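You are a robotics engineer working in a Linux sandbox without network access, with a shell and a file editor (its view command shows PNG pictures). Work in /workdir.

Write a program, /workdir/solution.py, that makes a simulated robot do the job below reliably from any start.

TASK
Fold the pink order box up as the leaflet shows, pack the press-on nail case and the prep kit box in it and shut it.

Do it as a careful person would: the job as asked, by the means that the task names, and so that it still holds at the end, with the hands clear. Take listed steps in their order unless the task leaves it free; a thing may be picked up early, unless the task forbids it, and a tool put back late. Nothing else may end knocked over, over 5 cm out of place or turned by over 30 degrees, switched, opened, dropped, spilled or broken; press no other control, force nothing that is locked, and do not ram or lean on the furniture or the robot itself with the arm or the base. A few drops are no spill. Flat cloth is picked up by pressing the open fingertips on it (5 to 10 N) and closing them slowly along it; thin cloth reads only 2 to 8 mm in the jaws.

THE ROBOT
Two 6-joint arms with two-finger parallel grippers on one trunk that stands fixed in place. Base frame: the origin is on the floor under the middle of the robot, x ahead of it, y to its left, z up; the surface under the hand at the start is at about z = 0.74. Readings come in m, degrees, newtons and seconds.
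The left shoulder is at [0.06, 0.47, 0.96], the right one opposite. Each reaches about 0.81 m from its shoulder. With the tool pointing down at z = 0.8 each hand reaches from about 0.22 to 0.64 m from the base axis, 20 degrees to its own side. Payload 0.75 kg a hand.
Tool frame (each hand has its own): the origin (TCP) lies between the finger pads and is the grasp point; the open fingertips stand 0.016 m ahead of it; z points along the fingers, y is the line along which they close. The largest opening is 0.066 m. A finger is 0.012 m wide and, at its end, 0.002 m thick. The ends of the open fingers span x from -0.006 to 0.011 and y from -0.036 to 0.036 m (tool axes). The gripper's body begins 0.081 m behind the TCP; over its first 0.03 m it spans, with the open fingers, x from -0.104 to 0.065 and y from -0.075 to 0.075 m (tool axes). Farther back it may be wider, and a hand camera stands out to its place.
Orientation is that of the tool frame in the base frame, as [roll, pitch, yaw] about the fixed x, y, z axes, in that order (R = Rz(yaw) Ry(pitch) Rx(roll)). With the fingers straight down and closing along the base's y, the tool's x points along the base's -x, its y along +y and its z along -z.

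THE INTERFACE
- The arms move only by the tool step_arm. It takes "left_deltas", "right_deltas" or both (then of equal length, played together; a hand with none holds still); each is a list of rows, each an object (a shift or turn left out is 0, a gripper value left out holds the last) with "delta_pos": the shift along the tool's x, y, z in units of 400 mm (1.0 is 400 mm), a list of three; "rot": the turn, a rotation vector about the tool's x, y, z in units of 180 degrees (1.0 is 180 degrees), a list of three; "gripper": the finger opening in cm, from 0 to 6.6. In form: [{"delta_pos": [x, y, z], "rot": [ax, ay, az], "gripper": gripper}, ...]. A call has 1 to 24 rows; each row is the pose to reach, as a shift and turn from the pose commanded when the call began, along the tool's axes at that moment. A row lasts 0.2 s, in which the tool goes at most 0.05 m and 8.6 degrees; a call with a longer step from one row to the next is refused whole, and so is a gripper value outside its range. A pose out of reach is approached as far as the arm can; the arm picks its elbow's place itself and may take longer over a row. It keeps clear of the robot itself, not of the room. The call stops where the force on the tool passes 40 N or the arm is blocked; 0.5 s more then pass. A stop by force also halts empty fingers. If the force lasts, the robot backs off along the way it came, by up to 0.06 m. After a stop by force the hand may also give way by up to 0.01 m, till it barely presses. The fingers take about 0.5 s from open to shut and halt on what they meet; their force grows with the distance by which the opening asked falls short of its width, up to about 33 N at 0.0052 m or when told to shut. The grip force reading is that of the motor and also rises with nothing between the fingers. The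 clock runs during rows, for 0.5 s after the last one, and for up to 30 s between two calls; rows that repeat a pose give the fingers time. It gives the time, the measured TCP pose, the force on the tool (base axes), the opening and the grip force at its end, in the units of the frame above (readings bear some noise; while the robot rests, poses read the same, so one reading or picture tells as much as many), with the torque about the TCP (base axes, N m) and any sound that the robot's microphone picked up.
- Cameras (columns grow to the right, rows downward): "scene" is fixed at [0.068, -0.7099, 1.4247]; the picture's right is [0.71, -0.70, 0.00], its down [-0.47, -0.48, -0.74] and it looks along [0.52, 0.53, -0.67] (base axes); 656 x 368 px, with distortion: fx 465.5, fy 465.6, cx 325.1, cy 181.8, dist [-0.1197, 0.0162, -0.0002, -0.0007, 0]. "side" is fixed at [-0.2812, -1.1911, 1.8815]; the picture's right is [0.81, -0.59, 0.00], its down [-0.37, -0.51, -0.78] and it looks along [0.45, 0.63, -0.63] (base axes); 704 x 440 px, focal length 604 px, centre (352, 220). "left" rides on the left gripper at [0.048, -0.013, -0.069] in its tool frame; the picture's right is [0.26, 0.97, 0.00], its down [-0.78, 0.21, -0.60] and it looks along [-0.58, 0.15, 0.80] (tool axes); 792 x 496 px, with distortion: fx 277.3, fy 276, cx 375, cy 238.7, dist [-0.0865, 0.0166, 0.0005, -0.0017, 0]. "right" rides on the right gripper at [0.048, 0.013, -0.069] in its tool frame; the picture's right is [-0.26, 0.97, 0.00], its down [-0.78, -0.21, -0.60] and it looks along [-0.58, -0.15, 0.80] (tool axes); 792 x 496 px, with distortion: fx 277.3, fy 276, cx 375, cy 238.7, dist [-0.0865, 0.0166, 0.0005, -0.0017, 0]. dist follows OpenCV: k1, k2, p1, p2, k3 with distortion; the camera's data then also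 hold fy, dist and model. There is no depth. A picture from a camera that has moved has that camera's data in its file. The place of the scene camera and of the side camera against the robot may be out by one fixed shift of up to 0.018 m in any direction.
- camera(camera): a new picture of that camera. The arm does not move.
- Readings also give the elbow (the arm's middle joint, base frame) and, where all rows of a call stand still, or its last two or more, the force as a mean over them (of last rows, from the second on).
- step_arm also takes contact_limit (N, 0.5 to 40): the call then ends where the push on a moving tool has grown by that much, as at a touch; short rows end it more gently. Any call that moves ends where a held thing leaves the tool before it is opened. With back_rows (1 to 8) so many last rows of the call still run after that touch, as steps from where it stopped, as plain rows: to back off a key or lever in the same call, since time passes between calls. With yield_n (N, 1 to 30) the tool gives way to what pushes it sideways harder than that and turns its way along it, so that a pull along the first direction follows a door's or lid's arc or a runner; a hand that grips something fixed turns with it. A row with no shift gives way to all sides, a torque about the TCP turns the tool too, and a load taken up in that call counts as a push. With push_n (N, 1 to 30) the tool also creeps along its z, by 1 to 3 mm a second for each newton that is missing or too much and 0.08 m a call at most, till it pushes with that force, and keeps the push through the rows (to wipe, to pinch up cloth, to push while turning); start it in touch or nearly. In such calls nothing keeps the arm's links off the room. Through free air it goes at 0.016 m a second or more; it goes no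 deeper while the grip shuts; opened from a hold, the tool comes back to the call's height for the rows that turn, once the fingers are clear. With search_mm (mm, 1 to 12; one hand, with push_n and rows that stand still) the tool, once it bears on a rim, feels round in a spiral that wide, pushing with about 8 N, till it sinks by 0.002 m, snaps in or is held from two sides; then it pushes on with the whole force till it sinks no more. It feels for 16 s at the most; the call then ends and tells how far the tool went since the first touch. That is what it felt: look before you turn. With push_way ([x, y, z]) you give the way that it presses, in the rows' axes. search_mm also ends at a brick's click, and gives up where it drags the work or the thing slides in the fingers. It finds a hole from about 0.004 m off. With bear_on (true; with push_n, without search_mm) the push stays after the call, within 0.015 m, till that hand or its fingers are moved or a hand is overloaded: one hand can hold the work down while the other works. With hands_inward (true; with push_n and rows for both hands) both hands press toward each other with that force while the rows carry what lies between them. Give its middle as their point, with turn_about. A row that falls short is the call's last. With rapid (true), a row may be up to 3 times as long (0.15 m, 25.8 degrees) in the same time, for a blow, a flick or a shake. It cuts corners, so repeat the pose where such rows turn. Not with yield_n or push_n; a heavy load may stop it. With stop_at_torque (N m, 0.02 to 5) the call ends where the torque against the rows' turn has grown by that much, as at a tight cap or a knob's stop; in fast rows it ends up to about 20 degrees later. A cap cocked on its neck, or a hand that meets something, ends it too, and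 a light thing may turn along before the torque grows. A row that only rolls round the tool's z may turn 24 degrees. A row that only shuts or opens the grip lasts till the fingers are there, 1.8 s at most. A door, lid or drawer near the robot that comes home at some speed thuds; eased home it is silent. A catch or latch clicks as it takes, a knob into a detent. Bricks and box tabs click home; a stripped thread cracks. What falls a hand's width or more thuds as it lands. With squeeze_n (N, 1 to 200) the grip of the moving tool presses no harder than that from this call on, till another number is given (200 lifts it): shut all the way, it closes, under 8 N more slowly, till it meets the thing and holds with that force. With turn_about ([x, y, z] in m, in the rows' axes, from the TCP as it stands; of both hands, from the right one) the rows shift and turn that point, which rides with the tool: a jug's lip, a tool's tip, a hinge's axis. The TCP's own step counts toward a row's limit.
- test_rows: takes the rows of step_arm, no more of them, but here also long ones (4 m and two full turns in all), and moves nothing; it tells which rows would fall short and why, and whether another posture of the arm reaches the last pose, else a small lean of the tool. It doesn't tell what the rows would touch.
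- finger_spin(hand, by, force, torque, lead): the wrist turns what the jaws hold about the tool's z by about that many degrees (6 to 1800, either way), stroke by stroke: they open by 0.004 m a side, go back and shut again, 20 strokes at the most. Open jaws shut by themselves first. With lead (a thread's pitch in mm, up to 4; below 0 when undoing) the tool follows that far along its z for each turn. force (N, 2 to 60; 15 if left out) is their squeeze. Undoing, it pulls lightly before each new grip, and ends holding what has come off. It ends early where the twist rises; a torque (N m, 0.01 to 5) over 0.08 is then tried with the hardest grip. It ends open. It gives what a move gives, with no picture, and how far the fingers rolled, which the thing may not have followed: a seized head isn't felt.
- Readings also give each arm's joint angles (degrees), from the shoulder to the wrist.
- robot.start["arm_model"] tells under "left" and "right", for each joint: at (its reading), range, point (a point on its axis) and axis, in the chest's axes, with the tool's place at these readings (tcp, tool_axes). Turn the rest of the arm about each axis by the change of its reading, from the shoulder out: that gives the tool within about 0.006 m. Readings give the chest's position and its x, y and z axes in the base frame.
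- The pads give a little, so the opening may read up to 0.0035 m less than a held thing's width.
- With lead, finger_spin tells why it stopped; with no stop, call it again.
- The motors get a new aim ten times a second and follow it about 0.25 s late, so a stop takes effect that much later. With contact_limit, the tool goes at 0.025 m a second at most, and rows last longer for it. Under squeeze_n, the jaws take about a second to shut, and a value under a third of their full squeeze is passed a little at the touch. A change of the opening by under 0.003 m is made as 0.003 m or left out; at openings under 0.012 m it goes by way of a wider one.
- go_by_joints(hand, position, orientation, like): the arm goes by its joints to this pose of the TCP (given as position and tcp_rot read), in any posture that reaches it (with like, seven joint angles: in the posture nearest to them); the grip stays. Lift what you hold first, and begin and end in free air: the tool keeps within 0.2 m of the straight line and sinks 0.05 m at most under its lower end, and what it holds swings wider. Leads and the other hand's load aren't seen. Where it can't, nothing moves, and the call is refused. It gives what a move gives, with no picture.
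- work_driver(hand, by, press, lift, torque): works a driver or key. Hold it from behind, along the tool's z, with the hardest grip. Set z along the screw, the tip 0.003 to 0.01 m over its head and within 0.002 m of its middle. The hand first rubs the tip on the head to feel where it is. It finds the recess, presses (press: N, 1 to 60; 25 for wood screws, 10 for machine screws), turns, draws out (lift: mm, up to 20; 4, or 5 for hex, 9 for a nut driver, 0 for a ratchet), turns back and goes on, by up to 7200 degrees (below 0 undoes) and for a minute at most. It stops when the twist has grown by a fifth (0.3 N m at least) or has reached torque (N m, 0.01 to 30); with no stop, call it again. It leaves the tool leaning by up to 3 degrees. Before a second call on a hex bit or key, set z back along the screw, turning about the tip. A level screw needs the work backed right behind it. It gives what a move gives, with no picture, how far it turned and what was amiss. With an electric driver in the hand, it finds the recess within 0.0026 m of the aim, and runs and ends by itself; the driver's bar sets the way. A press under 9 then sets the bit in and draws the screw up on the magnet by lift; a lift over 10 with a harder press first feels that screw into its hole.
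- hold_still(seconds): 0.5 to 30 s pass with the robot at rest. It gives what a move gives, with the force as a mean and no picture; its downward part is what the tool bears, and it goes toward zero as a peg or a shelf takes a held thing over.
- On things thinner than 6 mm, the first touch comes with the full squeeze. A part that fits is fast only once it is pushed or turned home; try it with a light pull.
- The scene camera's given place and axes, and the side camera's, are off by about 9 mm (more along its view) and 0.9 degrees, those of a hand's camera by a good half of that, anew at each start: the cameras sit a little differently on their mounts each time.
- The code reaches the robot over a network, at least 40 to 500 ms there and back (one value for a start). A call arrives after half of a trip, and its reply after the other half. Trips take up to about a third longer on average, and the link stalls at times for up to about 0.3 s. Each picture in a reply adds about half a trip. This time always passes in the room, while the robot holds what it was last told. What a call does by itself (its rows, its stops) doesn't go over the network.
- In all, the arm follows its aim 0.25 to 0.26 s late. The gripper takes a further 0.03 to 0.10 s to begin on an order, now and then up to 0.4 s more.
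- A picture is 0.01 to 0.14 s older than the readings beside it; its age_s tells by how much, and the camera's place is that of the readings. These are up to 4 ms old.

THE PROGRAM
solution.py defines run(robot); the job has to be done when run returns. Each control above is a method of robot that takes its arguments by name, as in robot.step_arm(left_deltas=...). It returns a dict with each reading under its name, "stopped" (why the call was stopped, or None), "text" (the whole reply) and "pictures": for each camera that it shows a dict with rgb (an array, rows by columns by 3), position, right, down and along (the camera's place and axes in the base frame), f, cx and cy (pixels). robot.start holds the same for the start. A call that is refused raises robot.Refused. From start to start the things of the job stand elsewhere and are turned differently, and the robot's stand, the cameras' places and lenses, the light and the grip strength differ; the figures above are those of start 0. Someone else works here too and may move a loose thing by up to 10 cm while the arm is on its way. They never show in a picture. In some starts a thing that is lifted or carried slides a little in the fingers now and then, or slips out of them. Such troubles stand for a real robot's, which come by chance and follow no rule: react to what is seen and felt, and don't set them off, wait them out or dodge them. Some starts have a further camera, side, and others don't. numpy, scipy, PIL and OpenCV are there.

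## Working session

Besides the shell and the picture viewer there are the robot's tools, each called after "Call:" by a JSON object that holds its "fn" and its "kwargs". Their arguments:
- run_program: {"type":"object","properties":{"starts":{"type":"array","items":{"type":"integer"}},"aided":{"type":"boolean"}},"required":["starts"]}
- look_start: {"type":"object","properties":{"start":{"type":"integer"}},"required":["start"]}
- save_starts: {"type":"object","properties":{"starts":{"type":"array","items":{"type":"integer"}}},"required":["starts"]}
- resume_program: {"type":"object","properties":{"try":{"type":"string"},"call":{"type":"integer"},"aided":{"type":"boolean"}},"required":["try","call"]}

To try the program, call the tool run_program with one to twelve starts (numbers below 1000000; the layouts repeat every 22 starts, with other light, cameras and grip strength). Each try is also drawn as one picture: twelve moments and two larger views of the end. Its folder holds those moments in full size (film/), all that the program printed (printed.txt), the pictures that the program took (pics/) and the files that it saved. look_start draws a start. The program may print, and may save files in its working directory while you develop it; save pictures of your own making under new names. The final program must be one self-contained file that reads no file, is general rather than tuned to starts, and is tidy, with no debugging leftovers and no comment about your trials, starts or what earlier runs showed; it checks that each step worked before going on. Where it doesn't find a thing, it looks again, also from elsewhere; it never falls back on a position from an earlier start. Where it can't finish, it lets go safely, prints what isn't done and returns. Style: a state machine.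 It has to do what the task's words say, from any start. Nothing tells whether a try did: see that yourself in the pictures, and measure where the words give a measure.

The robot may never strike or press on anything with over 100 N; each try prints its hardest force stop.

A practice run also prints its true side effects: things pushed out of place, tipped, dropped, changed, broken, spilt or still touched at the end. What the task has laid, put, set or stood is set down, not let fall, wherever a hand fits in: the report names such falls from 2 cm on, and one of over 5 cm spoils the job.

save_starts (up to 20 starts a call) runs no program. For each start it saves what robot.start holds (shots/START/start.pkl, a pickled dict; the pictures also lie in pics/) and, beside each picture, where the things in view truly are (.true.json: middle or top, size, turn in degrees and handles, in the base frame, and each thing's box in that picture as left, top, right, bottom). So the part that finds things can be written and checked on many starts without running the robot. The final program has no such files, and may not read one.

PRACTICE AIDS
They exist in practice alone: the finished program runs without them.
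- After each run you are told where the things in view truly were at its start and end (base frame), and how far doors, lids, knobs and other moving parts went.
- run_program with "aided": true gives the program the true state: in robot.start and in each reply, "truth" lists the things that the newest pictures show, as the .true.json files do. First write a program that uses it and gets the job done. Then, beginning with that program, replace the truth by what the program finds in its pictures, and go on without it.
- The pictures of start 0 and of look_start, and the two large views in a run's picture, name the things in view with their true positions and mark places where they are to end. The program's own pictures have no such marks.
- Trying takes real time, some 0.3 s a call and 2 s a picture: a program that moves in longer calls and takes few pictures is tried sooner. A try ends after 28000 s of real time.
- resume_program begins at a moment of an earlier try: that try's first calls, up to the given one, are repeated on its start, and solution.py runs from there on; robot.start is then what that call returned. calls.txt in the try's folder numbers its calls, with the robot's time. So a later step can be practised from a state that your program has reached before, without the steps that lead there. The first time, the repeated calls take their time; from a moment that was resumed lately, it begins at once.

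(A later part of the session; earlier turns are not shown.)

```bash
cd /workdir; sed -n 420,810p src/e_job.py
```

```text
        return [ear for ear in ears if self.box.angles[ear[2]] < 79.5]

    def ears(self):
        ears = self.open_ears()
        if not ears:
            return State.FRONT_WALL
        if self.turn_by_front(ACROSS) if is_locked(self.box) else self.turn_by_side():
            return State.EARS
        hand = ears[0][0]
        ears = [ear for ear in ears if ear[0] == hand]
        self.retire(hand)
        if is_locked(self.box):
            self.hold_down(LEFT, -63, 0, 55, tilt=35)
        else:
            self.hold_down(-hand, 155 * hand, 0)
        for ear in ears:
            self.fold_ear(*ear)
        self.look()
        for _, _, name in ears:
            self.learn_overbend(name, 85)
        return State.EARS

    def fold_ear(self, hand, side, name):
        """Pinch an ear from above and swing it in; the hand stands so that its wrist has room for the swing."""
        def at(angle):
            wall = NAME[side] + " side"
            angles = {wall: np.interp(angle, (0, 90), (self.box.angles[wall], 91.5))}
            frame, turn = (panel_frames({**angles, name: own})[name] for own in (angle, max(angle, 0)))
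            outward, upward = turn[:3, :3] @ X * -hand, turn[:3, :3] @ Y * side
            return tip(apply(frame, (-107.3 * hand, 118.5 * side, HALF_CARD)),
                       tool_axes(outward * sin(8) - upward * cos(8), outward * side))

        start, end = max(self.box.angles[name], 0), self.overbend(name)
        self.reach(hand, at(self.box.angles[name]), grip=30)
        self.expect({name: 85}, low=-35)
        self.move(hand, [at(start)], grip=14, pace=8)
        self.pinch(hand, 22, (0.8, 7))
        self.move(hand, [at(angle) for angle in np.linspace(start, end, 16)[1:]])
        self.rig.wait(5)
        self.move(hand, [at(angle) for angle in np.linspace(end, 86, 6)], rest=0)
        self.let_go(hand, 25)

    def at_front(self, u, z, tilt=0, opening=0):
        """The left hand's outer fingertip, or with no opening the middle of its jaws, before the front wall."""
        return tip((u, 0, z), lean(LEFT, tilt, 90, 90), opening / 2)

    def front_wall(self):
        """Bend the front wall up and its top and inner wall over, far enough for the jaws to take all three."""
        def under(wall, over):
            u, _, z = card_point(front_angles(wall, over), "inner wall", -172.3, 0, -HALF_CARD)
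            return self.at_front(u, z, 45, 30)

        wall = self.box.angles["front wall"]
        if wall > 28 and front_bend(self.box) > 25:
            return State.INNER_WALL
        if self.turn_by_side():
            return State.FRONT_WALL
        u, _, z = self.box.point("inner wall", -186, 0)
        entry = self.at_front(u + 14, max(z - 20, 4.5), 48, 64)
        self.retire(LEFT)
        self.expect(front_angles(42, 45), low=-2)
        grip = self.grip_side() if z < 22 else None     # with the box lifted, a finger fits under the front
        if grip is not None:
            self.move(RIGHT, [shift(z=34) @ grip], carrying=True)
        self.reach(LEFT, shift(-45, 0, 5) @ entry, grip=64)
        self.move(LEFT, [shift(-25) @ entry, entry], pace=10)
        if grip is not None:
            self.move(RIGHT, [grip], pace=12)
            self.let_go(RIGHT, 25)
        self.hold_down(RIGHT, 33, 0, tilt=15, spin=135, force=14)
        rising = [under(angle, 6 + angle / 6) for angle in np.linspace(max(wall, 18), 90, 6)]
        self.move(LEFT, rising[:1], grip=30, rest=0)
        self.move(LEFT, rising + [under(90, over) for over in (35, 50, 65, 80, 92, 100)], pace=12)
        self.rig.wait(3)
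        self.move(LEFT, [under(*angles) for angles in ((90, 80), (80, 60), (60, 50), (45, 45), (35, 35))]
                  + [self.at_front(-150, 80, 45, 30)], rest=0)
        self.look()
        return State.FRONT_WALL

    def gather_front(self):
        """Take the front wall between the jaws and draw the inner wall down against it."""
        self.retire(LEFT)
        self.hold_down(RIGHT, 105, 0, force=14)
        self.reach(LEFT, self.at_front(-175, 27, 55, 66), grip=66)
        self.expect(front_angles(90, 180), low=5, high=105)
        self.expect({NAME[side] + " front ear": 90 for side in NAME})
        gathering = [(66, (-110, 30, 55), (-85, 36, 55), (-70, 38, 55)), (60, (-70, 38, 40)), (53, (-70, 38, 25)),
                     (47, (-70, 38, 12), (-70, 34, 0)), (40, (-70, 24, 0)), (35, (-70, 6, 0)),
                     (27, (-69.5, 6, 0)), (20, (-69, 7, 0)), (9, (-68, 7, 0))]
        for opening, *places in gathering:
            self.move(LEFT, [self.at_front(*place, opening) for place in places],
                      grip=opening * (opening > 12), pace=8, rest=2, squeeze=FULL_SQUEEZE)

    def inner_wall(self):
        """Slide a light pinch down the double wall till its tabs click into the floor."""
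        if is_locked(self.box) and "click" in self.rig.heard:
            return State.PRESS_WALL
        if is_locked(self.box):
            self.reach(LEFT, self.at_front(-63.3, 19), grip=30)
        else:
            self.gather_front()
        for _ in range(3):
            for squeeze in (FULL_SQUEEZE, 5):
                self.pinch(LEFT, squeeze, (5, 13))
            self.move(LEFT, [pressing(self.goal(LEFT), 7), pressing(self.at_front(-63.3, 8), 7)], pace=2, rest=3)
            self.move(LEFT, [pressing(self.goal(LEFT), 3)], grip=24, rest=5)
            self.move(LEFT, [self.at_front(-63.3, z) for z in (9, 21)], pace=6, squeeze=FULL_SQUEEZE)
            if "click" in self.rig.heard:
                break
        self.move(LEFT, [self.at_front(-63.3, 80)], rest=0)
        self.look()
        return State.INNER_WALL

    def press_wall(self):
        self.press_on_front(tip((-62.5, 0, 60), self.lean(LEFT, 0, 0)), 23)
        self.expect(front_angles(90, 180), low=5, high=105)
        self.look()
        return State.BACK_WALL if is_locked(self.box) else State.INNER_WALL

    def press_on_front(self, touch, force, opening=0):
        touch = self.rig.press({LEFT: self.box.place @ touch}, 8, self.clear_height, opening)[LEFT]
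        self.rig.move({LEFT: [pressing(touch, force)]}, rest=5)

    def grip_front(self, z):
        self.reach(LEFT, self.at_front(-63.3, z), grip=35)
        self.pinch(LEFT, FULL_SQUEEZE, (5, 13))
        return self.goal(LEFT)

    def turn_by_front(self, place):
        if apart(self.box.place, place)[0] > 20 or apart(self.box.place, place)[1] > 10:
            self.retire(RIGHT, place=min(place, self.box.place, key=lambda frame: frame[1, 3]))
            self.grip_front(28)
            self.carry(LEFT, [place])
            self.let_go(LEFT, 30)
            self.look()
            return True
        return False

    def back_wall(self):
        """Take the flap between the fingers, and by it raise the back wall and then bend the flap."""
        def at(wall, lid, flap, depth=24):
            point = card_point(back_angles(wall, lid, flap), "flap", 294.5 - depth, 0)
            return tip(point, self.lean(RIGHT, min(90 - wall - lid - flap, 65)))

        wall, lid, flap = map(self.box.angles.get, back_angles(0))
        if flap > 42 and self.box.point("lid", 200, 0)[2] > 14:
            return State.WINGS
        if self.open_ears():
            return State.EARS
        if self.turn_by_front(ACROSS):
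            return State.BACK_WALL
        lift = 50 * (self.box.point("flap", 270, 0)[2] < 45)     # with the box lifted, a finger fits under the flap
        grip = self.grip_front(22)
        self.move(LEFT, [shift(z=lift) @ grip], carrying=True)
        self.reach(RIGHT, shift(z=0.9 * lift) @ at(wall, lid, flap, -30), grip=60)
        self.move(RIGHT, [shift(z=0.9 * lift) @ at(wall, lid, flap)])
        if lift:
            wall, lid, flap = max(wall, 14), 0, max(flap, 11)
            self.move(RIGHT, [shift(z=15) @ self.goal(RIGHT), at(wall, lid, flap)], other=[grip])
        self.move(LEFT, [pressing(grip, 8)], rest=0)
        self.expect(back_angles(15, 0, 55), low=-5, high=75)
        self.pinch(RIGHT, 12, (0.8, 7))
        self.move(RIGHT, [at(angle, 3, flap * (angle < 20)) for angle in np.linspace(wall, 98, 14)[1:]])
        self.rig.wait(2)
        self.move(RIGHT, [at(angle, 3, 0) for angle in np.linspace(98, 22, 10)]
                  + [at(max(2, 22 - angle / 2.5), 0, angle) for angle in np.linspace(0, 100, 13)[1:]])
        self.rig.wait(1)
        self.move(RIGHT, [at(wall, 0, flap) for wall, flap in np.linspace((2, 100), (16, 56), 6)], rest=0)
        self.let_go(RIGHT, 50, 50)
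        self.let_go(LEFT, 30)
        self.look()
        return State.BACK_WALL

    def wings(self):
        """Put a finger under a wing while the lid stands off the table, hold the lid down and bend the wing over."""
        def on_lid(wall, above=0):
            point = card_point(back_angles(wall), "lid", 170, -20 * hand, 4 + above)
            return tip(point, about(Z, -20 * hand) @ self.lean(-hand, 25, 150))

        if self.turn_by_front(AHEAD):
            return State.WINGS
        hand = next((hand for hand in NAME if self.box.angles[NAME[hand] + " wing"] < 88.5), None)
        if hand is None:
            return State.PACK
        name, hinge = NAME[hand] + " wing", (200, 81.5)
        angle, height = self.box.angles[name], self.box.point("lid", 200, 0)[2]
        wall = np.degrees(np.arcsin(height / 135))
        beside = self.arc(hand, hinge, 40, 18, 60)
        entry = shift(z=np.clip(height - 32, -8, 40)) @ beside
        self.retire(hand)
        self.reach(-hand, on_lid(wall, 15), grip=0)
        flatten = [on_lid(angle) for angle in np.linspace(wall, 0, 5)] + [pressing(on_lid(0), 13)]
        self.expect({name: 92}, low=-5)
        if angle < 40:
            self.reach(hand, shift(y=50 * hand) @ entry, grip=60)
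            self.move(hand, [entry])
            self.move(-hand, flatten, other=[beside], pace=8)
            self.move(hand, [self.arc(hand, hinge, 39, 30, 60), self.arc(hand, hinge, 38, 45, 60)], pace=6, rest=0)
            self.move(hand, [self.arc(hand, hinge, 38, 55, 34)], grip=34, rest=0)
        else:
            self.move(-hand, flatten, pace=8)
            self.reach(hand, self.arc(hand, hinge, 38, angle - 30, 34, 36), grip=34)
        self.bend_over(hand, hinge, 38, 34, self.overbend(name), 15)
        self.move(hand, [self.arc(hand, hinge, 170, 62, 34)], rest=0)
        self.move(-hand, [on_lid(angle) for angle in np.linspace(0, wall + 3, 5)], pace=12, rest=0)
        self.look()
        self.learn_overbend(name, 93)
        return State.WINGS

    # ------------------------------------------------------------ packing

    def place_in_box(self, place):
        """How far along u a thing lies, or None if it is not in the box."""
        u, v, _ = apply(inverse(self.box.place), place[:3, 3])
        return u if abs(u) < 60 and abs(v) < 80 else None

    def pack(self):
        kind = KIT if self.open_ears() else next((kind for kind in SLOTS if kind not in self.packed), None)
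        if kind is None:
            return State.SHUT
        if self.turn_by_front(AHEAD):
            return State.PACK
        self.retire(RIGHT)
        place = self.spot(kind)
        u = self.place_in_box(place)
        if self.open_ears():        # they can be folded again only with the kit out of their way
            self.packed.clear()
            if u is None:
                return State.EARS
            self.pick(kind, place)
            self.put_aside(kind, self.places[BOARD][:3, 3] + BOARD.top * Z)
            return State.PACK
        if u is not None and -7 - self.visits[self.state] < u - SLOTS[kind][0] < 12:
            self.packed.add(kind)
            return State.PACK
        self.pick(kind, place)
        self.packed.clear()     # one thing may shove the other
        self.put_in(kind)
        return State.PACK

    def pick(self, kind, place):
        u = self.place_in_box(place)
        on_board = np.abs(place - self.places[BOARD])[:2, 3].max() < 85
        ground, tilt, play = (6 * on_board, 0, 18) if u is None else (2.5, max(-0.8 * u, 0), 9)
        turn = about(Z, wrap(yaw_of(place) + 45, 180) - 45) @ about(Y, tilt) @ lean(LEFT, 0, 0)
        grasp = self.rig.arms[LEFT].eased(tip(place[:3, 3] + Z * (ground + 5 + kind.width / 2 * sin(tilt)), turn))
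        self.rig.travel({LEFT: grasp @ shift(z=-35)}, self.clear_height, {LEFT: min(kind.width + play, WIDE_OPEN)})
        seen = find_thing([self.rig.view(LEFT)], kind, place[:3, 3], 40)
        if seen is None or apart(seen, place)[0] > 12:
            raise Setback(f"the {kind.name} is no longer where it was")
        self.rig.move({LEFT: [grasp]}, pace=12, rest=2)
        if (self.rig.arms[LEFT].hand() - grasp)[2, 3] > 6:
            raise Setback(f"a finger stands on the {kind.name}")
        self.pinch(LEFT, 7, (kind.width - 5, kind.width + 4))
        self.load = kind

    def put_in(self, kind):
        """Set the thing down on its back edge, tilted, so that the front finger needs no room."""
        u, v, aside = SLOTS[kind]
        rest = tip((u, v, 8.5 + kind.width / 2 * sin(16)), about(Y, 16) @ lean(LEFT, 0, 0))
        rest = inverse(self.box.place) @ self.rig.arms[LEFT].eased(self.box.place @ rest)
        above = shift(aside, 0, 72) @ rest
        here = self.goal(LEFT)
        self.places[kind] = self.box.place @ shift(u, v)
        self.move(LEFT, [shift(z=(above - here)[2, 3]) @ here, above], rest=0, carrying=True)
        self.move(LEFT, [between(rest, above, 0.4), rest], pace=12, carrying=True)
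        self.move(LEFT, [rest], grip=kind.width + 5, rest=3)
        self.load = None
        self.move(LEFT, [between(rest, above, 0.45), shift(z=15) @ above], pace=15, rest=0)

    def put_aside(self, kind, point):
        self.places[kind] = shift(*point[:2])
        rest = tip(point + 5 * Z, lean(LEFT, 0, 0))
        path = [shift(z=75) @ tool for tool in (self.rig.arms[LEFT].goal(), rest)] + [rest]
        self.rig.move({LEFT: path}, pace=18, carrying=True)
        self.load = None
        self.let_go(LEFT, WIDE_OPEN)

    def set_down(self):
        """Lower what the left hand carries until it rests on something."""
        arm = self.rig.arms[LEFT]
        while arm.opening > 30 and apply(arm.goal(), FINGERTIP)[2] > 9 and (arm.hand() - arm.goal())[2, 3] < 5:
            self.rig.move({LEFT: [shift(z=-5) @ arm.goal()]})

    # ------------------------------------------------------------ shutting

    def shut(self):
        if gape(self.box) < 15:
            return State.PRESS_LID
        if self.turn_by_front(SHUTTING):
            return State.SHUT
        if self.box.angles["lid"] < 22 or self.box.angles["back wall"] < 30:
            self.raise_lid()
        else:
            self.regain_lid()
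        self.tuck_flap()
        self.look()
        if self.box.angles["back wall"] < 30:       # an ear that stands out jams it
            self.expect({NAME[side] + " back ear": 75 for side in NAME}, low=30)
            self.unsure = True
            return State.PACK
        return State.SHUT

    def straddle(self, lid, gap=1.0):
        """The right hand's leading fingertip on the lid, and its trailing one behind the back wall."""
        point = card_point(back_angles(89.5, lid), "lid", 178.7, 0, -HALF_CARD)
        tilt = min(62, np.degrees(np.arccos((68 + gap - point[0]) / 63.1)))
        return tip(point, self.lean(RIGHT, tilt), 31.6)

    def raise_lid(self):
        """Raise the back wall, and bend the lid most of the way over while the left hand stops the box."""
        def behind(wall, u, tilt=58, off=4.0, finger=0.0):
            return tip(card_point(back_angles(wall), "lid", u, 0, -off), self.lean(RIGHT, tilt), finger)

        wall = self.box.angles["back wall"] + self.box.angles["lid"] / 2
        grip = self.grip_front(30)
        self.move(LEFT, [pressing(grip, 8)], rest=0)
        self.reach(RIGHT, behind(max(wall - 3, 9), 280, 55), grip=0)
        self.expect(back_angles(88, 87, 88), low=0, high=100)
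        self.move(RIGHT, [behind(max(wall - 3, 9), 246, 55)]
                  + [behind(angle, np.interp(angle, (wall, 45), (236, 227))) for angle in np.linspace(wall, 95, 12)])
        self.rig.wait(2)
        self.move(RIGHT, [behind(89.5, u, 62, HALF_CARD, -1) for u in (224, 178.7)], pace=10)
        for opening in (20, 42, 64):
            self.move(RIGHT, [behind(89.5, 178.7, 62, HALF_CARD, opening / 2 - 0.4)], grip=opening)
        self.move(RIGHT, [self.straddle(lid) for lid in (4, 9, 14, 19)], pace=6)
        self.move(RIGHT, [shift(z=-4) @ self.straddle(19)], other=[grip])
        self.move(LEFT, [grip], grip=24, rest=4)
        self.move(LEFT, [self.at_front(u, z, tilt, 24)      # a push low on the front wall would tip the box
                         for u, z, tilt in ((-73, 38, 15), (-73, 48, 40), (-73, 52, 62), (-68, 52, 62))])
        self.move(RIGHT, [shift(z=drop) @ self.straddle(lid) for lid, drop in np.linspace((25, -4), (58, 0), 6)], pace=8)

    def regain_lid(self):
        """Bring a lid over that has sprung back from an earlier try, while the left hand stops the box."""
        def on_lid(wall, lid, off=0):
            point = card_point(back_angles(wall, lid), "lid", 172, 0, -HALF_CARD - off)
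            return tip(point, self.lean(RIGHT, 40), 31.6)

        wall, lid = self.box.angles["back wall"], self.box.angles["lid"]
        self.reach(LEFT, self.at_front(-85, 52, 62, 24), grip=24)
        self.move(LEFT, [self.at_front(-68, 52, 62, 24)])
        self.reach(RIGHT, on_lid(wall, lid, 18), grip=64)
        self.expect(back_angles(88, 87, 88), low=0, high=100)
        arc = np.linspace((wall, lid), (max(wall, 75), max(lid, 68)), 6)       # the fingertip need not slide on it
        self.move(RIGHT, [on_lid(*angles) for angles in arc] + [self.straddle(58)], pace=6)

    def push_flap(self, depth):
        """Push the flap in while the lid comes down, till its edge is behind the front wall."""
        def on_flap(lid, flap, off):
            return tip(card_point(back_angles(89.5, lid, flap), "flap", 275.9, 0, -3 - off), self.lean(LEFT, 55))

        self.move(LEFT, [self.at_front(-112, 130, 55), on_flap(57, 52, 24), on_flap(57, 52, 2)], grip=0)
        for lid, flap in ((58, 68), (59, 80), (60, 92), (62, 102), (65, 106), (73, 104)):
            off = np.interp(flap, (80, 102), (0, -depth))
            self.move(RIGHT, [self.straddle(lid)], other=[on_flap(lid, flap, off)], pace=6)
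        self.move(RIGHT, [self.straddle(75)], other=[on_flap(74, 90, 6)], pace=6)
        self.move(LEFT, [self.at_front(-90, 85, 55), self.at_front(-190, 110, 35)], rest=0)

    def tuck_flap(self):
        """Bring the lid down; if the flap lands on the front wall, ease the lid up and push the flap farther."""
        arm, down = self.rig.arms[RIGHT], self.straddle(89, 3)
        self.move(LEFT, [self.at_front(-105, 55, 60, 24), self.at_front(-125, 75, 55)], rest=0)
        for depth in (4, 7, 10):
            self.move(RIGHT, [self.straddle(58)], pace=6)
            self.push_flap(depth)
            self.move(RIGHT, [self.straddle(80, 3), down], pace=4, rest=10)
            if (arm.hand() - arm.goal())[2, 3] < 12:
                break
        self.move(RIGHT, [shift(4, 0, 10) @ down, shift(30, 0, 70) @ down], pace=15, rest=0)

    def press_lid(self):
        """One fingertip comes down on the lid and one on the front wall, so the lid ends flush with the wall."""
        self.press_on_front(self.at_front(-63.5, 60, 4, 17), 12, opening=16)
        self.expect(back_angles(88, 92, 88), low=0, high=100)
        self.look()
        return State.TIDY if gape(self.box) < 6 else State.SHUT

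    def tidy(self):
        """Slide the board back to where it lay, or as near to that as the box allows."""
        self.retire(RIGHT)
        x, y = self.board_home[0, 3], max(self.board_home[1, 3], self.box.place[1, 3] + 164)
        back = np.linalg.norm(self.spot(BOARD)[:2, 3] - (x, y)) < 18
        if back and abs(self.board_turn()) < 15:
            self.look()
            return State.DONE if gape(self.box) < 8 else State.SHUT
        self.slide_board(y + 120 * back)        # it takes a long way to straighten it
        return State.TIDY


def run(robot):
    Job(robot).run()
```

```bash
cd /workdir; cat src/d_arms.py
```

```text
# ---------------------------------------------------------------- the arms

FINGERTIP = np.array([3.5, 0.0, 16.0])      # midway between the fingertips, in the tool frame
WRIST = 200                                 # how far the wrist's centre lies behind the TCP
EASY_REACH = 590                            # of the wrist's centre from the shoulder
FINGERS_DOWN = np.diag([-1.0, 1.0, -1.0])
WIDE_OPEN, FULL_SQUEEZE = 66, 200
NO_FORCE = np.zeros(3)
JOINTS = [0, 1, 3, 4, 5, 6]                 # the third joint of the readings never turns
STIFFNESS = np.array([200, 265, 240, 50, 140, 10]) * 1000.0     # N mm per radian
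FRICTION = np.radians([0.18, 1.08, 0.53, 0.15, 0.3, 0.15])      # how far a joint trails its aim
DROOP = np.radians([0, -0.52, 0.08, 0, 0, 0])
LEEWAY = np.radians([0.08, 0.35, 0.2, 0, 0.1, 0])               # how far the last two may be adapted

# An arm's errors: joint zeros (6), sag (3), tool place (3), camera tilt (3), base tilt (3), base place (3).
USUAL_ERRORS = np.r_[np.zeros(6), np.radians([0.2, -0.7, -0.4]), np.zeros(12)]
ERROR_SPREAD = np.r_[np.radians([0.7, 0.7, 0.9, 1.2, 1.5, 3, 0.4, 0.7, 0.4]), 1.5, 1.5, 2,
                     np.radians([0.4] * 3 + [0.25] * 3), 2, 2, 2]


def tip(point, turn, finger=0.0):
    """The tool pose that puts a fingertip, so far along the tool's y from the middle, on the point."""
    return pose(turn, np.asarray(point, float) - turn @ (FINGERTIP + finger * Y))


def pressing(tool, force):
    return tool, -force * Z


def lean(hand, tilt, spin, heading=0):
    """Fingers down and tilted toward the other arm; the jaws close across that way at spin 0, along it at 90."""
    return about(Z, heading - 90 * hand) @ about(Y, -tilt) @ FINGERS_DOWN @ about(Z, -hand * spin)


def tool_axes(fingers, camera_side):
    z = unit(fingers)
    x = unit(camera_side - z * (camera_side @ z))
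    return np.column_stack([x, np.cross(z, x), z])


class Arm:
    """One arm: where its hand really is, and what to command so that it gets where it should."""

    def __init__(self, start, hand):
        self.name = NAME[hand]
        model = start["arm_model"][self.name]
        chest = pose(np.array(start["chest axes"]).T, np.array(start["chest position"]) * 1000 - TABLE_TOP)
        self.zero, self.limits = (np.radians(np.array(model[key])[JOINTS]) for key in ("at", "range"))
        self.limits += [0.02, -0.02]
        self.limits[2, 0] = 0.3         # a straighter elbow cannot be steered
        self.centres = apply(chest, np.array([model["point"][joint] for joint in JOINTS]) * 1000)
        self.axes = unit(np.array([model["axis"][joint] for joint in JOINTS]) @ chest[:3, :3].T)
        self.tool = chest @ pose(Rotation.from_matrix(np.array(model["tool_axes"]).T).as_matrix(),
                                 np.array(model["tcp"]) * 1000)
        self.errors, self.friction, self.droop = USUAL_ERRORS, FRICTION, DROOP
        self.read(start)
        self.mount = inverse(self.reading) @ View(start["pictures"][self.name]).camera
        self.command = self.wanted = self.reading
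        self.grip = WIDE_OPEN
        self.planned, self.force, self.windup, self.trend = self.joints, NO_FORCE, np.zeros(6), np.zeros(6)

    def chain(self, joints):
        """The tool's pose by the maker's model, and the joints' axes and centres."""
        frame, axes, centres = np.eye(4), [], []
        for axis, centre, angle in zip(self.axes, self.centres, joints - self.zero):
            axes.append(frame[:3, :3] @ axis)
            centres.append(apply(frame, centre))
            frame = frame @ pivot(rotation(axis * angle), centre)
        return frame @ self.tool, np.array(axes), np.array(centres)

    def jacobian(self, joints, point=np.zeros(3)):
        tool, axes, centres = self.chain(joints)
        return np.vstack([np.cross(axes, apply(tool, point) - centres).T, axes.T])

    def read(self, reply):
        """Take in a reply; the joint angles are sharpened by the finer reading of the tool's pose."""
        turn = Rotation.from_euler("xyz", reply[self.name + "_tcp_rot"], degrees=True).as_matrix()
        self.reading = pose(turn, np.array(reply[self.name + "_position"]) * 1000 - TABLE_TOP)
        self.opening = reply[self.name + "_gripper_width"] * 1000
        joints = np.radians(np.array(reply[self.name + "_joint angles"])[JOINTS])
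        weights = np.array([10, 10, 10, 1500, 1500, 1500])
        slopes = np.vstack([self.jacobian(joints) * weights[:, None], 1000 * np.eye(6)])
        misses = np.r_[offset(self.chain(joints)[0], self.reading) * weights, np.zeros(6)]
        self.joints = joints + np.linalg.lstsq(slopes, misses, rcond=None)[0]

    def actual(self, joints, errors=None):
        """The true pose of the tool at these joint readings."""
        errors = self.errors if errors is None else errors
        tool, axes, centres = self.chain(joints)
        levers = [(centres[4] - centres[1]) / 400, (centres[4] - centres[2]) / 300, tool[:3, 2]]
        sag = np.zeros(6)
        sag[[1, 2, 4]] = errors[6:9] * np.cross(levers, axes[[1, 2, 4]])[:, 2]
        base = shift(*errors[18:21]) @ pivot(rotation(errors[15:18]), centres[1])
        return base @ self.chain(joints + errors[:6] + sag)[0] @ shift(*errors[9:12])

    def camera(self, joints, errors=None):
        errors = self.errors if errors is None else errors
        return self.actual(joints, errors) @ pivot(rotation(errors[12:15]), FINGERTIP) @ self.mount

    def solve(self, goal, joints):
        for _ in range(40):
            miss = offset(self.actual(joints), goal) * [1, 1, 1, 500, 500, 500]
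            if np.abs(miss).max() < 0.03:
                break
            slopes = self.jacobian(joints) * np.array([1, 1, 1, 500, 500, 500])[:, None]
            step = slopes.T @ np.linalg.solve(slopes @ slopes.T + 5 * np.eye(6), miss)
            joints = joints + step * min(1, 0.3 / np.abs(step).max())
        return joints, np.abs(miss).max()

    def allowed(self, joints, miss):
        if miss > 2 or (joints != np.clip(joints, *self.limits.T)).any():
            raise Setback(f"the {self.name} arm cannot reach its place")
        return joints

    def eased(self, tool):
        """The pose, leaned about the fingertips toward the shoulder as far as it takes to reach it with ease."""
        for _ in range(20):
            away = apply(tool, -WRIST * Z) - self.centres[1]
            if np.linalg.norm(away) > EASY_REACH:
                tool = pivot(about(unit(np.cross(tool[:3, 2], away)), 2), apply(tool, FINGERTIP)) @ tool
        return tool

    def posture(self, goal):
        """Joint angles for a pose far from the present one."""
        hanging = pose(FINGERS_DOWN, apply(goal, -WRIST * Z) - WRIST * Z)
        joints, miss = self.solve(goal, self.solve(hanging, self.zero)[0])
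        return self.allowed(wrap(joints, 2 * np.pi), miss)

    def aim(self, goal, force):
        """The command under which the soft joints settle at the goal while the fingertip pushes with this force."""
        joints = self.allowed(*self.solve(goal, self.planned))
        windup = self.jacobian(joints, FINGERTIP)[:3].T @ force / STIFFNESS
        self.trend = np.clip(self.trend + (joints + windup - self.planned - self.windup) / np.radians(0.08), -1, 1)
        self.planned, self.windup, self.force = joints, windup, force
        self.wanted = self.chain(joints + windup + self.trend * self.friction + self.droop)[0]
        return self.wanted

    def adapt(self, before):
        """After a move through free air, adapt friction and droop to how far each joint fell short."""
        telling = (np.abs(self.trend) > 0.99) & ((self.joints - before) * self.trend > np.radians(0.1))
        short = np.clip((self.planned - self.joints) * telling, -0.02, 0.02) / 4
        self.friction = np.clip(self.friction + short * self.trend, FRICTION - LEEWAY, FRICTION + LEEWAY)
        self.droop = np.clip(self.droop + short, DROOP - LEEWAY, DROOP + LEEWAY)

    def forget_plan(self):
        self.planned = np.clip(self.joints, *(self.limits + [0.01, -0.01]).T)
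        self.force, self.windup, self.wanted = NO_FORCE, np.zeros(6), self.command
        self.trend = np.clip(-self.droop / self.friction, -1, 1)

    def goal(self):
        return self.actual(self.planned)

    def hand(self):
        return self.actual(self.joints)


class Rig:
    """Both arms and the cameras."""

    def __init__(self, robot):
        self.robot = robot
        self.arms = {hand: Arm(robot.start, hand) for hand in NAME}
        self.heard = ""

    def take_in(self, reply):
        for arm in self.arms.values():
            arm.read(reply)
        self.heard += str(reply.get("heard") or "")

    def wait(self, seconds):
        self.take_in(self.robot.hold_still(seconds=seconds))

    def view(self, hand, slack=(1.5, 0.4)):
        arm = self.arms[hand]
        picture = self.robot.camera(camera=arm.name)["pictures"][arm.name]
        return View(picture, slack).moved(arm.camera(arm.joints))

    def move(self, paths, grips=None, pace=25, rest=1, squeeze=None, carrying=False):
        """Play a list of poses, or of (pose, force) pairs, for each hand given; pace is in mm per row."""
        steps = {hand: self.subdivide(self.arms[hand], path, pace) for hand, path in paths.items()}
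        rows = [{hand: self.arms[hand].command for hand in paths}]
        try:
            for index in range(max(map(len, steps.values())) + rest):
                row = {hand: self.arms[hand].aim(*own[min(index, len(own) - 1)]) for hand, own in steps.items()}
                rows += self.bridge(rows[-1], row)
        except Setback:
            for hand in paths:
                self.arms[hand].forget_plan()
            raise
        grips = {hand: grip for hand, grip in (grips or {}).items() if grip is not None}
        for hand, grip in grips.items():
            self.arms[hand].grip = grip
        self.send(rows[1:], grips, {} if squeeze is None else {"squeeze_n": squeeze}, carrying)

    @staticmethod
    def subdivide(arm, path, pace):
        steps = [(arm.goal(), arm.force)]
        for waypoint in path:
            start, first_force = steps[-1]
            end, last_force = waypoint if isinstance(waypoint, tuple) else (waypoint, NO_FORCE)
            length, angle = apart(start, end)
            count = int(max(length / pace, angle / 6, np.linalg.norm(last_force - first_force) / 4) * 0.999) + 1
            steps += [(between(start, end, part), first_force + (last_force - first_force) * part)
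                      for part in np.arange(1, count + 1) / count]
        return steps[1:]

    @staticmethod
    def bridge(first, last):
        """Rows that lead from one row to another in steps that the robot accepts."""
        count = int(max(np.max(np.divide(apart(first[hand], last[hand]), (47, 8.2))) for hand in last)) + 1
        return [{hand: between(first[hand], last[hand], part) for hand in last}
                for part in np.arange(1, count + 1) / count]

    def send(self, rows, grips, options, carrying):
        interruptions = 0
        while rows:
            call = {NAME[hand] + "_deltas": [self.delta(hand, row[hand], grips.get(hand)) for row in rows[:24]]
                    for hand in rows[0]}
            reply = self.robot.step_arm(**call, **options)
            self.take_in(reply)
            if any("out of reach" in key for key in reply):
                self.resume_control()
                raise Setback("an arm fell short of its place")
            if not reply["stopped"]:
                for hand, command in rows[:24][-1].items():
                    self.arms[hand].command = command
                rows = rows[24:]
                continue

            # A stop sets the commands of both arms to where they stand.
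            for arm in self.arms.values():
                arm.command = arm.reading
            interruptions += 1
            stop = re.search(r"row (\d+).*held thing", reply["stopped"])
            if carrying or not stop or interruptions > 4:
                for arm in self.arms.values():
                    arm.forget_plan()
                raise Setback(reply["stopped"])
            still = {hand: arm.wanted for hand, arm in self.arms.items()}
            rows = [{**still, **row} for row in rows[int(stop.group(1)) - 1:]]
            rows[:1] = self.bridge({hand: arm.command for hand, arm in self.arms.items()}, rows[0])

    def resume_control(self):
        """Command each arm outright to where it stands, when it is not known what it was last told."""
        for arm in self.arms.values():
            arm.command = arm.reading
            try:
                self.take_in(self.robot.go_by_joints(
                    hand=arm.name, position=((arm.command[:3, 3] + TABLE_TOP) / 1000).tolist(),
                    orientation=Rotation.from_matrix(arm.command[:3, :3]).as_euler("xyz", degrees=True).tolist(),
                    like=np.insert(np.degrees(arm.joints), 2, 0).tolist()))
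            except self.robot.Refused as reason:
                print(f"The {arm.name} arm goes on from its reading: {reason}")
            arm.forget_plan()

    def delta(self, hand, command, grip):
        step = inverse(self.arms[hand].command) @ command
        row = {"delta_pos": (step[:3, 3] / 400).tolist(), "rot": (rotvec(step[:3, :3]) / np.pi).tolist()}
        return row if grip is None else {**row, "gripper": float(grip) / 10}

    def travel(self, goals, height, grips):
        """Lift each hand to its height(hand), swing it over by its joints and lower it to its goal."""
        def raised(hand, tool):
            return self.arms[hand].eased(shift(z=max(height(hand) - apply(tool, FINGERTIP)[2], 0)) @ tool)

        bearing = {hand: self.arms[hand].goal() for hand in goals if self.arms[hand].force.any()}
        if bearing:     # jaws that open down there would drag the card along
            self.move({hand: [tool, raised(hand, tool)] for hand, tool in bearing.items()}, rest=0)
        paths = {}
        for hand, goal in goals.items():
            arm = self.arms[hand]
            if apply(goal, FINGERTIP)[2] - abs(goal[2, 1]) * grips[hand] / 2 < -3:
                raise Setback(f"the {arm.name} hand would meet the table")
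            first = arm.allowed(*arm.solve(raised(hand, arm.goal()), arm.planned))
            last = arm.posture(raised(hand, goal))
            length, angle = apart(arm.actual(first), arm.actual(last))
            count = int(max(length / 38, angle / 7.5, np.degrees(np.abs(last - first).max()) / 10)) + 2
            paths[hand] = [raised(hand, arm.actual(joints)) for joints in np.linspace(first, last, count)]
            paths[hand] += [between(paths[hand][-1], arm.eased(goal), part) for part in (0.6, 0.85, 1)]
        before = {hand: self.arms[hand].joints for hand in goals}
        self.move(paths, grips, pace=42, rest=2)
        for hand in goals:
            self.arms[hand].adapt(before[hand])

    def press(self, touches, force, height, opening=0, doubt=9):
        """Set the fingers down at these poses with this force; return the poses where they came to bear."""
        above = {hand: shift(z=20) @ tool for hand, tool in touches.items()}
        self.travel(above, height, dict.fromkeys(touches, opening))
        self.move({hand: [tool, pressing(tool, force)] for hand, tool in touches.items()}, pace=8)
        for _ in range(4):
            misses = {hand: (self.arms[hand].hand() - tool)[2, 3] for hand, tool in touches.items()}
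            if max(map(abs, misses.values())) > doubt:
                raise Setback("the fingers do not bear where they should")
            if max(map(abs, misses.values())) < 2.5:
                break
            touches = {hand: shift(z=misses[hand]) @ tool for hand, tool in touches.items()}
            self.move({hand: [pressing(tool, force)] for hand, tool in touches.items()})
        return touches


class Calibration:
    """Learns the arms' errors from hand camera pictures of the flat blank."""

    def __init__(self, rig):
        self.rig = rig
        self.mounts = {hand: [] for hand in NAME}
        self.sightings = []
        self.lay = 0            # counts the places where the blank has lain

    def count(self, hand):
        return sum(sighting[0] == hand for sighting in self.sightings)

    def sight(self, hand, blank):
        """Take one more picture into account, and return the blank where it now seems to lie."""
        arm, known = self.rig.arms[hand], self.count(hand) >= 2
        view = self.rig.view(hand, (10, 3))
        mount, clarity = camera_mount(view, arm.mount, arm.opening)
        if clarity > 0.6:
            self.mounts[hand].append(mount[:3, 3])
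            arm.mount = pose(mount[:3, :3], np.median(self.mounts[hand], 0))
        view = view.moved(arm.camera(arm.joints))
        fit = resect(view, blank)
        if fit is None:
            return blank
        camera = inverse(blank.place) @ fit.views[0].camera
        if apart(view.camera @ inverse(camera), blank.place)[0] > (20 if known else 70):
            self.lay += 1
        doubt = np.linalg.inv(fit.certainty[-6:, -6:] + 1e-6 * np.eye(6)) + np.diag([0.5 ** 2] * 3 + [0.002 ** 2] * 3)
        self.sightings.append((hand, arm.joints, camera, np.linalg.inv(np.linalg.cholesky(doubt)), self.lay))
        return blank.changed(place=self.adjust()[self.lay])

    def adjust(self):
        """Fit the errors of both arms, and the places where the blank has lain, to all sightings."""
        arms, lays = self.rig.arms, {}
        for hand, joints, camera, _, lay in self.sightings:
            guess = arms[hand].camera(joints) @ inverse(camera)
            lays[lay] = *guess[:2, 3], yaw_of(guess)

        def unpack(values):
            errors = dict(zip(arms, USUAL_ERRORS + values[:42].reshape(2, 21) * ERROR_SPREAD))
            return errors, {lay: flat_pose(*row) for lay, row in zip(lays, values[42:].reshape(-1, 3))}

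        def misses(values):
            errors, places = unpack(values)
            return np.concatenate([values[:42]] + [
                weights @ offset(places[lay] @ camera, arms[hand].camera(joints, errors[hand]))
                for hand, joints, camera, weights, lay in self.sightings])

        start = [(arm.errors - USUAL_ERRORS) / ERROR_SPREAD for arm in arms.values()] + list(lays.values())
        errors, places = unpack(least_squares(misses, np.concatenate(start), method="lm", max_nfev=200).x)
        for hand, arm in arms.items():
            arm.errors = errors[hand]
        return places
```

```bash
cd /workdir; cat src/a_model.py; cat src/z_dev.py
```

```text
"""Fold the pink order box, pack the nail case and the prep kit in it, and shut it.

Lengths are in mm, angles in degrees (joint angles in radians), forces in N.
Poses are 4 x 4 matrices. The table frame is the robot's base frame, moved up to the table top.
The box frame lies under the middle of the box's floor: u toward the lid, v to the left, z up.
"""
import copy
import re
from collections import Counter, namedtuple
from enum import Enum

import cv2
import numpy as np
from scipy.optimize import least_squares
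from scipy.spatial.transform import Rotation

LEFT, RIGHT = 1, -1
NAME = {LEFT: "left", RIGHT: "right"}
TABLE_TOP = np.array([0.0, 0.0, 740.0])
X, Y, Z = np.eye(3)


class Setback(Exception):
    """A step did not go as planned; it may be tried again after a new look."""


class GiveUp(Exception):
    """The job cannot be finished."""


# ---------------------------------------------------------------- geometry

def sin(angle):
    return np.sin(np.radians(angle))


def cos(angle):
    return np.cos(np.radians(angle))


def wrap(angle, period=360):
    return (angle + period / 2) % period - period / 2


def unit(vector):
    vector = np.asarray(vector, float)
    return vector / (np.linalg.norm(vector, axis=-1, keepdims=True) + 1e-12)


def rotation(vector):
    return cv2.Rodrigues(np.array(vector, float))[0]


def rotvec(matrix):
    return Rotation.from_matrix(matrix).as_rotvec()


def about(axis, angle):
    return rotation(axis * np.radians(angle))


def pose(turn=np.eye(3), place=(0, 0, 0)):
    result = np.eye(4)
    result[:3, :3], result[:3, 3] = turn, place
    return result


def shift(x=0.0, y=0.0, z=0.0):
    return pose(place=(x, y, z))


def flat_pose(x, y, yaw):
    return pose(about(Z, yaw), (x, y, 0))


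def yaw_of(frame):
    return np.degrees(np.arctan2(frame[1, 0], frame[0, 0]))


def pivot(turn, centre):
    return pose(turn, centre - turn @ centre)


def inverse(frame):
    return pose(frame[:3, :3].T, -frame[:3, :3].T @ frame[:3, 3])


def apply(frame, points):
    return np.asarray(points, float) @ frame[:3, :3].T + frame[:3, 3]


def between(first, last, part):
    turn = first[:3, :3] @ rotation(rotvec(first[:3, :3].T @ last[:3, :3]) * part)
    return pose(turn, first[:3, 3] + (last - first)[:3, 3] * part)


def offset(first, last):
    """Shift and rotation vector that lead from one pose to another."""
    return np.r_[(last - first)[:3, 3], rotvec(last[:3, :3] @ first[:3, :3].T)]


def apart(first, last):
    change = offset(first, last)
    return np.linalg.norm(change[:3]), np.degrees(np.linalg.norm(change[3:]))


# ---------------------------------------------------------------- the card

HALF_CARD = 1.25
Panel = namedtuple("Panel", "parent hinge cuts corners")


def die_cut():
    """The panels of the flat blank. A hinge runs so that a turn about it folds the panel in."""
    def mirror(line):
        return [(u, -v) for u, v in line]

    def across(parent, u, half, cuts=(), corners=()):
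        way = np.sign(u)
        return Panel(parent, [(u, way * half), (u, -way * half)],
                     list(cuts) + [mirror(cut) for cut in cuts], list(corners) + mirror(corners))

    panels = {
        "floor": Panel(None, [], [], [(u, v) for u in (-66.7, 66.7) for v in (-86.5, 86.5)]),
        "front wall": across("floor", -66.7, 86.5, [[(-66.7, 89), (-123.6, 89)]]),
        "wall top": across("front wall", -123.6, 84.5, corners=[(-130.3, 84.3)]),
        "inner wall": across("wall top", -130.3, 84.3, [[(-130.3, 84.3), (-186, 82), (-186, 65)],
                                                        [(-189, 64), (-189, 33)], [(-186, 32), (-186, 0)]]),
        "back wall": across("floor", 66.7, 86.5, [[(66.7, 87.5), (123.7, 87.5)]]),
        "lid": across("back wall", 123.7, 82, corners=[(246.9, 82)]),
        "flap": across("lid", 246.9, 76, [[(246.9, 76), (294.5, 66), (294.5, 0)]]),
    }
    ear = [(63.3, 142.3), (104, 142.3), (122.7, 132.8), (122.7, 90.5), (63.3, 90.5)]
    wing = [(134, 94), (140, 102), (158, 117.5), (184, 131), (222, 131), (238, 83)]
    left = {
        "side": ("floor", [(-63.3, 86.5), (63.3, 86.5)], [(-63.3, 144), (63.3, 144)]),
        "front ear": ("side", [(-63.3, 90.5), (-63.3, 142.3)], [(-u, v) for u, v in ear]),
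        "back ear": ("side", [(63.3, 142.3), (63.3, 90.5)], ear),
        "wing": ("lid", [(131.5, 82), (238, 82)], wing),
    }
    for name, (parent, hinge, cut) in left.items():
        prefix = parent == "side"
        panels["left " + name] = Panel("left " * prefix + parent, hinge, [cut], [])
        panels["right " + name] = Panel("right " * prefix + parent, mirror(hinge)[::-1], [mirror(cut)], [])
    return panels


PANELS = die_cut()
HINGES = [name for name in PANELS if name != "floor"]


def on_card(points):
    """Points of the flat blank, in the card's middle plane."""
    return np.c_[np.array(points, float), np.full(len(points), HALF_CARD)]


HINGE_LINES = {name: on_card(PANELS[name].hinge) for name in HINGES}


def panel_frames(angles):
    """For each panel, the motion from its place in the flat blank to its folded place."""
    frames = {"floor": np.eye(4)}
    for name in HINGES:
        frames[name] = frames[PANELS[name].parent]
        if angles.get(name):
            start, end = HINGE_LINES[name]
            frames[name] = frames[name] @ pivot(about(unit(end - start), angles[name]), start)
    return frames


def card_point(angles, panel, u, v, inward=0.0):
    """Where a point of the flat blank lies in the box frame once the hinges stand at these angles."""
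    return apply(panel_frames(angles)[panel], (u, v, HALF_CARD + inward))


class Box:
    """What is known of the box: its place in the table frame and the angle of each hinge."""

    def __init__(self, place):
        self.place = place
        self.angles = dict.fromkeys(HINGES, 0.0)

    def changed(self, angles=(), place=None):
        other = copy.deepcopy(self)
        other.angles.update(angles)
        other.place = self.place if place is None else place
        return other

    def frames(self):
        return self.place @ np.array(list(panel_frames(self.angles).values()))

    def point(self, panel, u, v):
        return card_point(self.angles, panel, u, v)


# ================================================================ DEV HARNESS
import pickle, io, time, traceback, builtins, os
CFG = dict(resume=None, stop=None, truth=1, maxset=4, state=None, hook=None)
#CFG#
np.set_printoptions(precision=1, suppress=True, linewidth=200)
_TN = {'lid flap': 'flap', 'left lid wing': 'left wing', 'right lid wing': 'right wing'}
class D: mv = 0; n = 0; t = 0; truth = {}; pics = {}; sets = 0; gauge = None; job = None; f = None; calls = []; fresh = set(); rel = {}
def log(*a):
    if D.f is None: D.f = open('log.txt', 'a')
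    D.f.write(f'[{D.n} {D.t:.0f}] ' + ' '.join(str(x) for x in a) + '\n'); D.f.flush()
def print(*a): log('PRINT', *a); builtins.print(*[str(x)[:160] for x in a])
def _sh(n): return ''.join(w[0] for w in n.split()) if n != 'lid' else 'lid'
def true_box():
    b = Box(np.eye(4)); b.z = 0; b.tilt = 0
    for n, t in D.truth.items():
        if n == 'pink order box': b.place = flat_pose(t['centre'][0] * 1000, t['centre'][1] * 1000, t['yaw'] + 90); b.tilt = t.get('tilt')
        elif 'now' in t and _TN.get(n[15:], n[15:]) in HINGES: b.angles[_TN.get(n[15:], n[15:])] = t['now']
    return b
def _p(M): return f'({M[0,3]:.1f} {M[1,3]:.1f} {yaw_of(M):.1f})'
def _ang(b): return ' '.join(f'{_sh(k)}={v:.0f}' for k, v in b.angles.items() if abs(v) > 1.5)
class Proxy:
    Refused = Exception
    def __init__(s, r): s.r = r; s.start = r.start; s.Refused = r.Refused; s.note(r.start)
    def note(s, rep):
        D.t = rep.get('time_s', D.t)
        tr = rep.get('truth') or []
        if isinstance(tr, dict): tr = tr.get('things', [])
        D.fresh = {t['name'] for t in tr}
        for t in tr:
            o = D.truth.get(t['name'])
            if o and t['name'] in ('press-on nail case', 'prep kit box') and 'order board' in D.truth:
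                b = [x for x in tr if x['name'] == 'order board']; rel = np.subtract(t['centre'], (b[0] if b else D.truth['order board'])['centre']) * 1000; old = D.rel.get(t['name'])
                if b and old is not None and np.abs(rel - old).max() > 8 and D.job.state.value[:4] != 'pack' and not D.job.packed and D.mv < 4: D.mv += 1; log('MOVED', t['name'], old, '->', rel)
                if b: D.rel[t['name']] = rel
            D.truth[t['name']] = t
    def __getattr__(s, name):
        def f(**k):
            rep = getattr(s.r, name)(**k); D.n += 1; s.note(rep)
            if name == 'camera': D.pics[k['camera']] = rep['pictures'][k['camera']]
            odd = {a: b for a, b in rep.items() if 'reach' in a or (a in ('stopped', 'heard') and b)}
            fs = [x.name + str(x.lineno) for x in traceback.extract_stack()[:-1] if x.filename == __file__ and not x.name.startswith('_') and x.name not in ('run', 'step', 'move', 'send')]
            if odd: log('ODD', '/'.join(fs), str(odd)[:200])
            if name != 'camera' and D.job is not None:
                tb = true_box()
                D.calls.append(dict(cen={k: v['centre'] for k, v in D.truth.items() if 'centre' in v}, n=D.n, t=D.t, where=fs, box=(tb.place, tb.angles), est=D.job.box.place, rep={a: b for a, b in rep.items() if a not in ('text', 'truth', 'pictures')},
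                                    goal={h: a.goal() for h, a in D.job.rig.arms.items()}))
            return rep
        return f
_take = Rig.take_in
def _take_in(rig, rep):
    _take(rig, rep)
    if D.calls: D.calls[-1]['hand'] = {h: a.hand() for h, a in rig.arms.items()}
Rig.take_in = _take_in
class _P(pickle.Pickler):
    def persistent_id(s, o):
        if isinstance(o, Proxy): return ('robot', 0)
        if isinstance(o, Kind): return ('kind', o.name)
        if isinstance(o, State): return ('state', o.name)
        if isinstance(o, type) and o.__module__ == Job.__module__: return ('cls', o.__name__)
class _U(pickle.Unpickler):
    def persistent_load(s, p):
        return {'robot': lambda n: D.robot, 'kind': lambda n: {k.name: k for k in (CASE, KIT, BOARD)}[n], 'state': lambda n: State[n], 'cls': lambda n: globals()[n]}[p[0]](p[1])
def _dump(name, o):
    with open(name, 'wb') as f: _P(f).dump(o)
def _pack(views, names):
    return [dict(pic={k: (cv2.imencode('.png', v)[1] if k == 'rgb' else v) for k, v in D.pics[n].items()}, camera=v.camera, slack=v.slack) for v, n in zip(views, names)]
_view = Rig.view
def _rview(rig, hand, *a, **k):
    v = _view(rig, hand, *a, **k); v.name = NAME[hand]; v.pic = D.pics[v.name]; return v
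Rig.view = _rview
def _pk(views):
    return [dict(pic={k: (cv2.imencode('.png', x)[1] if k == 'rgb' else x) for k, x in v.pic.items()}, camera=v.camera, slack=v.slack) for v in views if hasattr(v, 'pic')]
_rec = recognise_box
def recognise_box(views, box, spans, *a, **k):
    t0 = time.process_time(); seen = _rec(views, box, spans, *a, **k); tb = true_box(); dt = time.process_time() - t0
    _dump(f'look_{D.n:04d}.pkl', dict(views=_pk(views), place=box.place, angles=box.angles, spans=spans, true=(tb.place, tb.angles) if D.truth else None, gauge=D.gauge, state=D.job.state.name))
    if not D.truth:
        log('LOOK', None if seen is None else _p(seen.place) + ' ' + _ang(seen), f'{dt:.1f}s'); return seen
    g = (D.gauge if D.gauge is not None else np.eye(4)) @ tb.place
    if seen is None: log('LOOK none; true', _p(g), _ang(tb))
    else: log('LOOK true', _p(g), _ang(tb), '| err', _p(inverse(g) @ seen.place), ' '.join(f'{_sh(k)}{seen.angles[k]-v:+.0f}' for k, v in tb.angles.items() if abs(seen.angles[k] - v) > 2.5), f'sup {support(views, seen):.0f}/{lit_points(views, seen)} {dt:.1f}s', 'TILT' * (tb.tilt > 2))
    if CFG['truth']:
        ok = seen is not None and apart(seen.place, g)[0] < 6 and apart(seen.place, g)[1] < 3
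        seen = box.changed(tb.angles, seen.place if ok else g)
    return seen
_find = find_thing
_KN = {'nail case': 'press-on nail case', 'prep kit box': 'prep kit box', 'board': 'order board'}
def find_thing(views, kind, near, reach, *a, **k):
    seen = _find(views, kind, near, reach, *a, **k); t = D.truth.get(_KN[kind.name])
    g = None if t is None else (D.gauge if D.gauge is not None else np.eye(4)) @ flat_pose(t['centre'][0] * 1000, t['centre'][1] * 1000, t['yaw'] + 90)
    if _pk(views): _dump(f'thing_{D.n:04d}.pkl', dict(views=_pk(views), kind=kind.name, near=near, reach=reach, true=g, fresh=_KN[kind.name] in D.fresh))
    log('FIND', kind.name, None if seen is None else _p(seen), 'true', None if g is None else _p(g))
    if CFG['truth'] and g is not None and _KN[kind.name] in D.fresh and (seen is None or apart(seen, g)[0] > 12): log('  override'); return g
    return seen
_sight = Calibration.sight
def _csight(c, hand, blank):
    n = len(c.sightings); t0 = time.process_time(); b = _sight(c, hand, blank); tb = true_box(); a = c.rig.arms[hand]
    if D.truth and len(c.sightings) > n: D.gauge = b.place @ inverse(tb.place)
    log('SIGHT', NAME[hand], 'ok' if len(c.sightings) > n else 'FAIL', 'lay', c.lay, _p(b.place), 'true', _p(tb.place), 'mount', a.mount[:3, 3], f'{time.process_time()-t0:.1f}s')
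    return b
Calibration.sight = _csight
_step = Job.step
class _Stop(Exception): pass
def _jstep(job):
    _dump(f'ck_{D.n:04d}_{job.state.name}.pkl', (job, D.gauge, D.truth))
    log('STEP', job.state.name, job.visits[job.state] + 1, f'real {time.time()-D.t0:.0f}')
    if job.state.name == CFG['stop']: raise _Stop
    _step(job)
Job.step = _jstep
_off = Job.back_off
def _back_off(job):
    D.sets += 1; tb = true_box(); log('SETBACK at', traceback.format_exc(limit=-3).replace('\n', ' ').split('in ', 1)[-1][:0], 'true', _p(tb.place), _ang(tb))
    if D.sets > CFG['maxset']: raise _Stop
    _off(job)
Job.back_off = _back_off
def run(robot):
    D.t0 = time.time(); D.robot = Proxy(robot)
    try:
        if CFG['resume']:
            job, D.gauge, truth = _U(open(CFG['resume'], 'rb')).load(); D.truth = {**truth, **D.truth} if D.truth else {}; D.n = int(os.path.basename(CFG['resume'])[3:7])
            if CFG['state']: job.state = State[CFG['state']]
        else: job = Job(D.robot)
        D.job = job
        if CFG['hook']: globals()['job'] = job; exec(CFG['hook'], globals())
        job.run()
    except _Stop: log('STOP')
    except Exception: log(traceback.format_exc()); builtins.print(traceback.format_exc(limit=-2)[-400:])
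    finally:
        tb = true_box(); log('END', _p(tb.place), _ang(tb), f'real {time.time()-D.t0:.0f}'); _dump('calls.pkl', D.calls)
```

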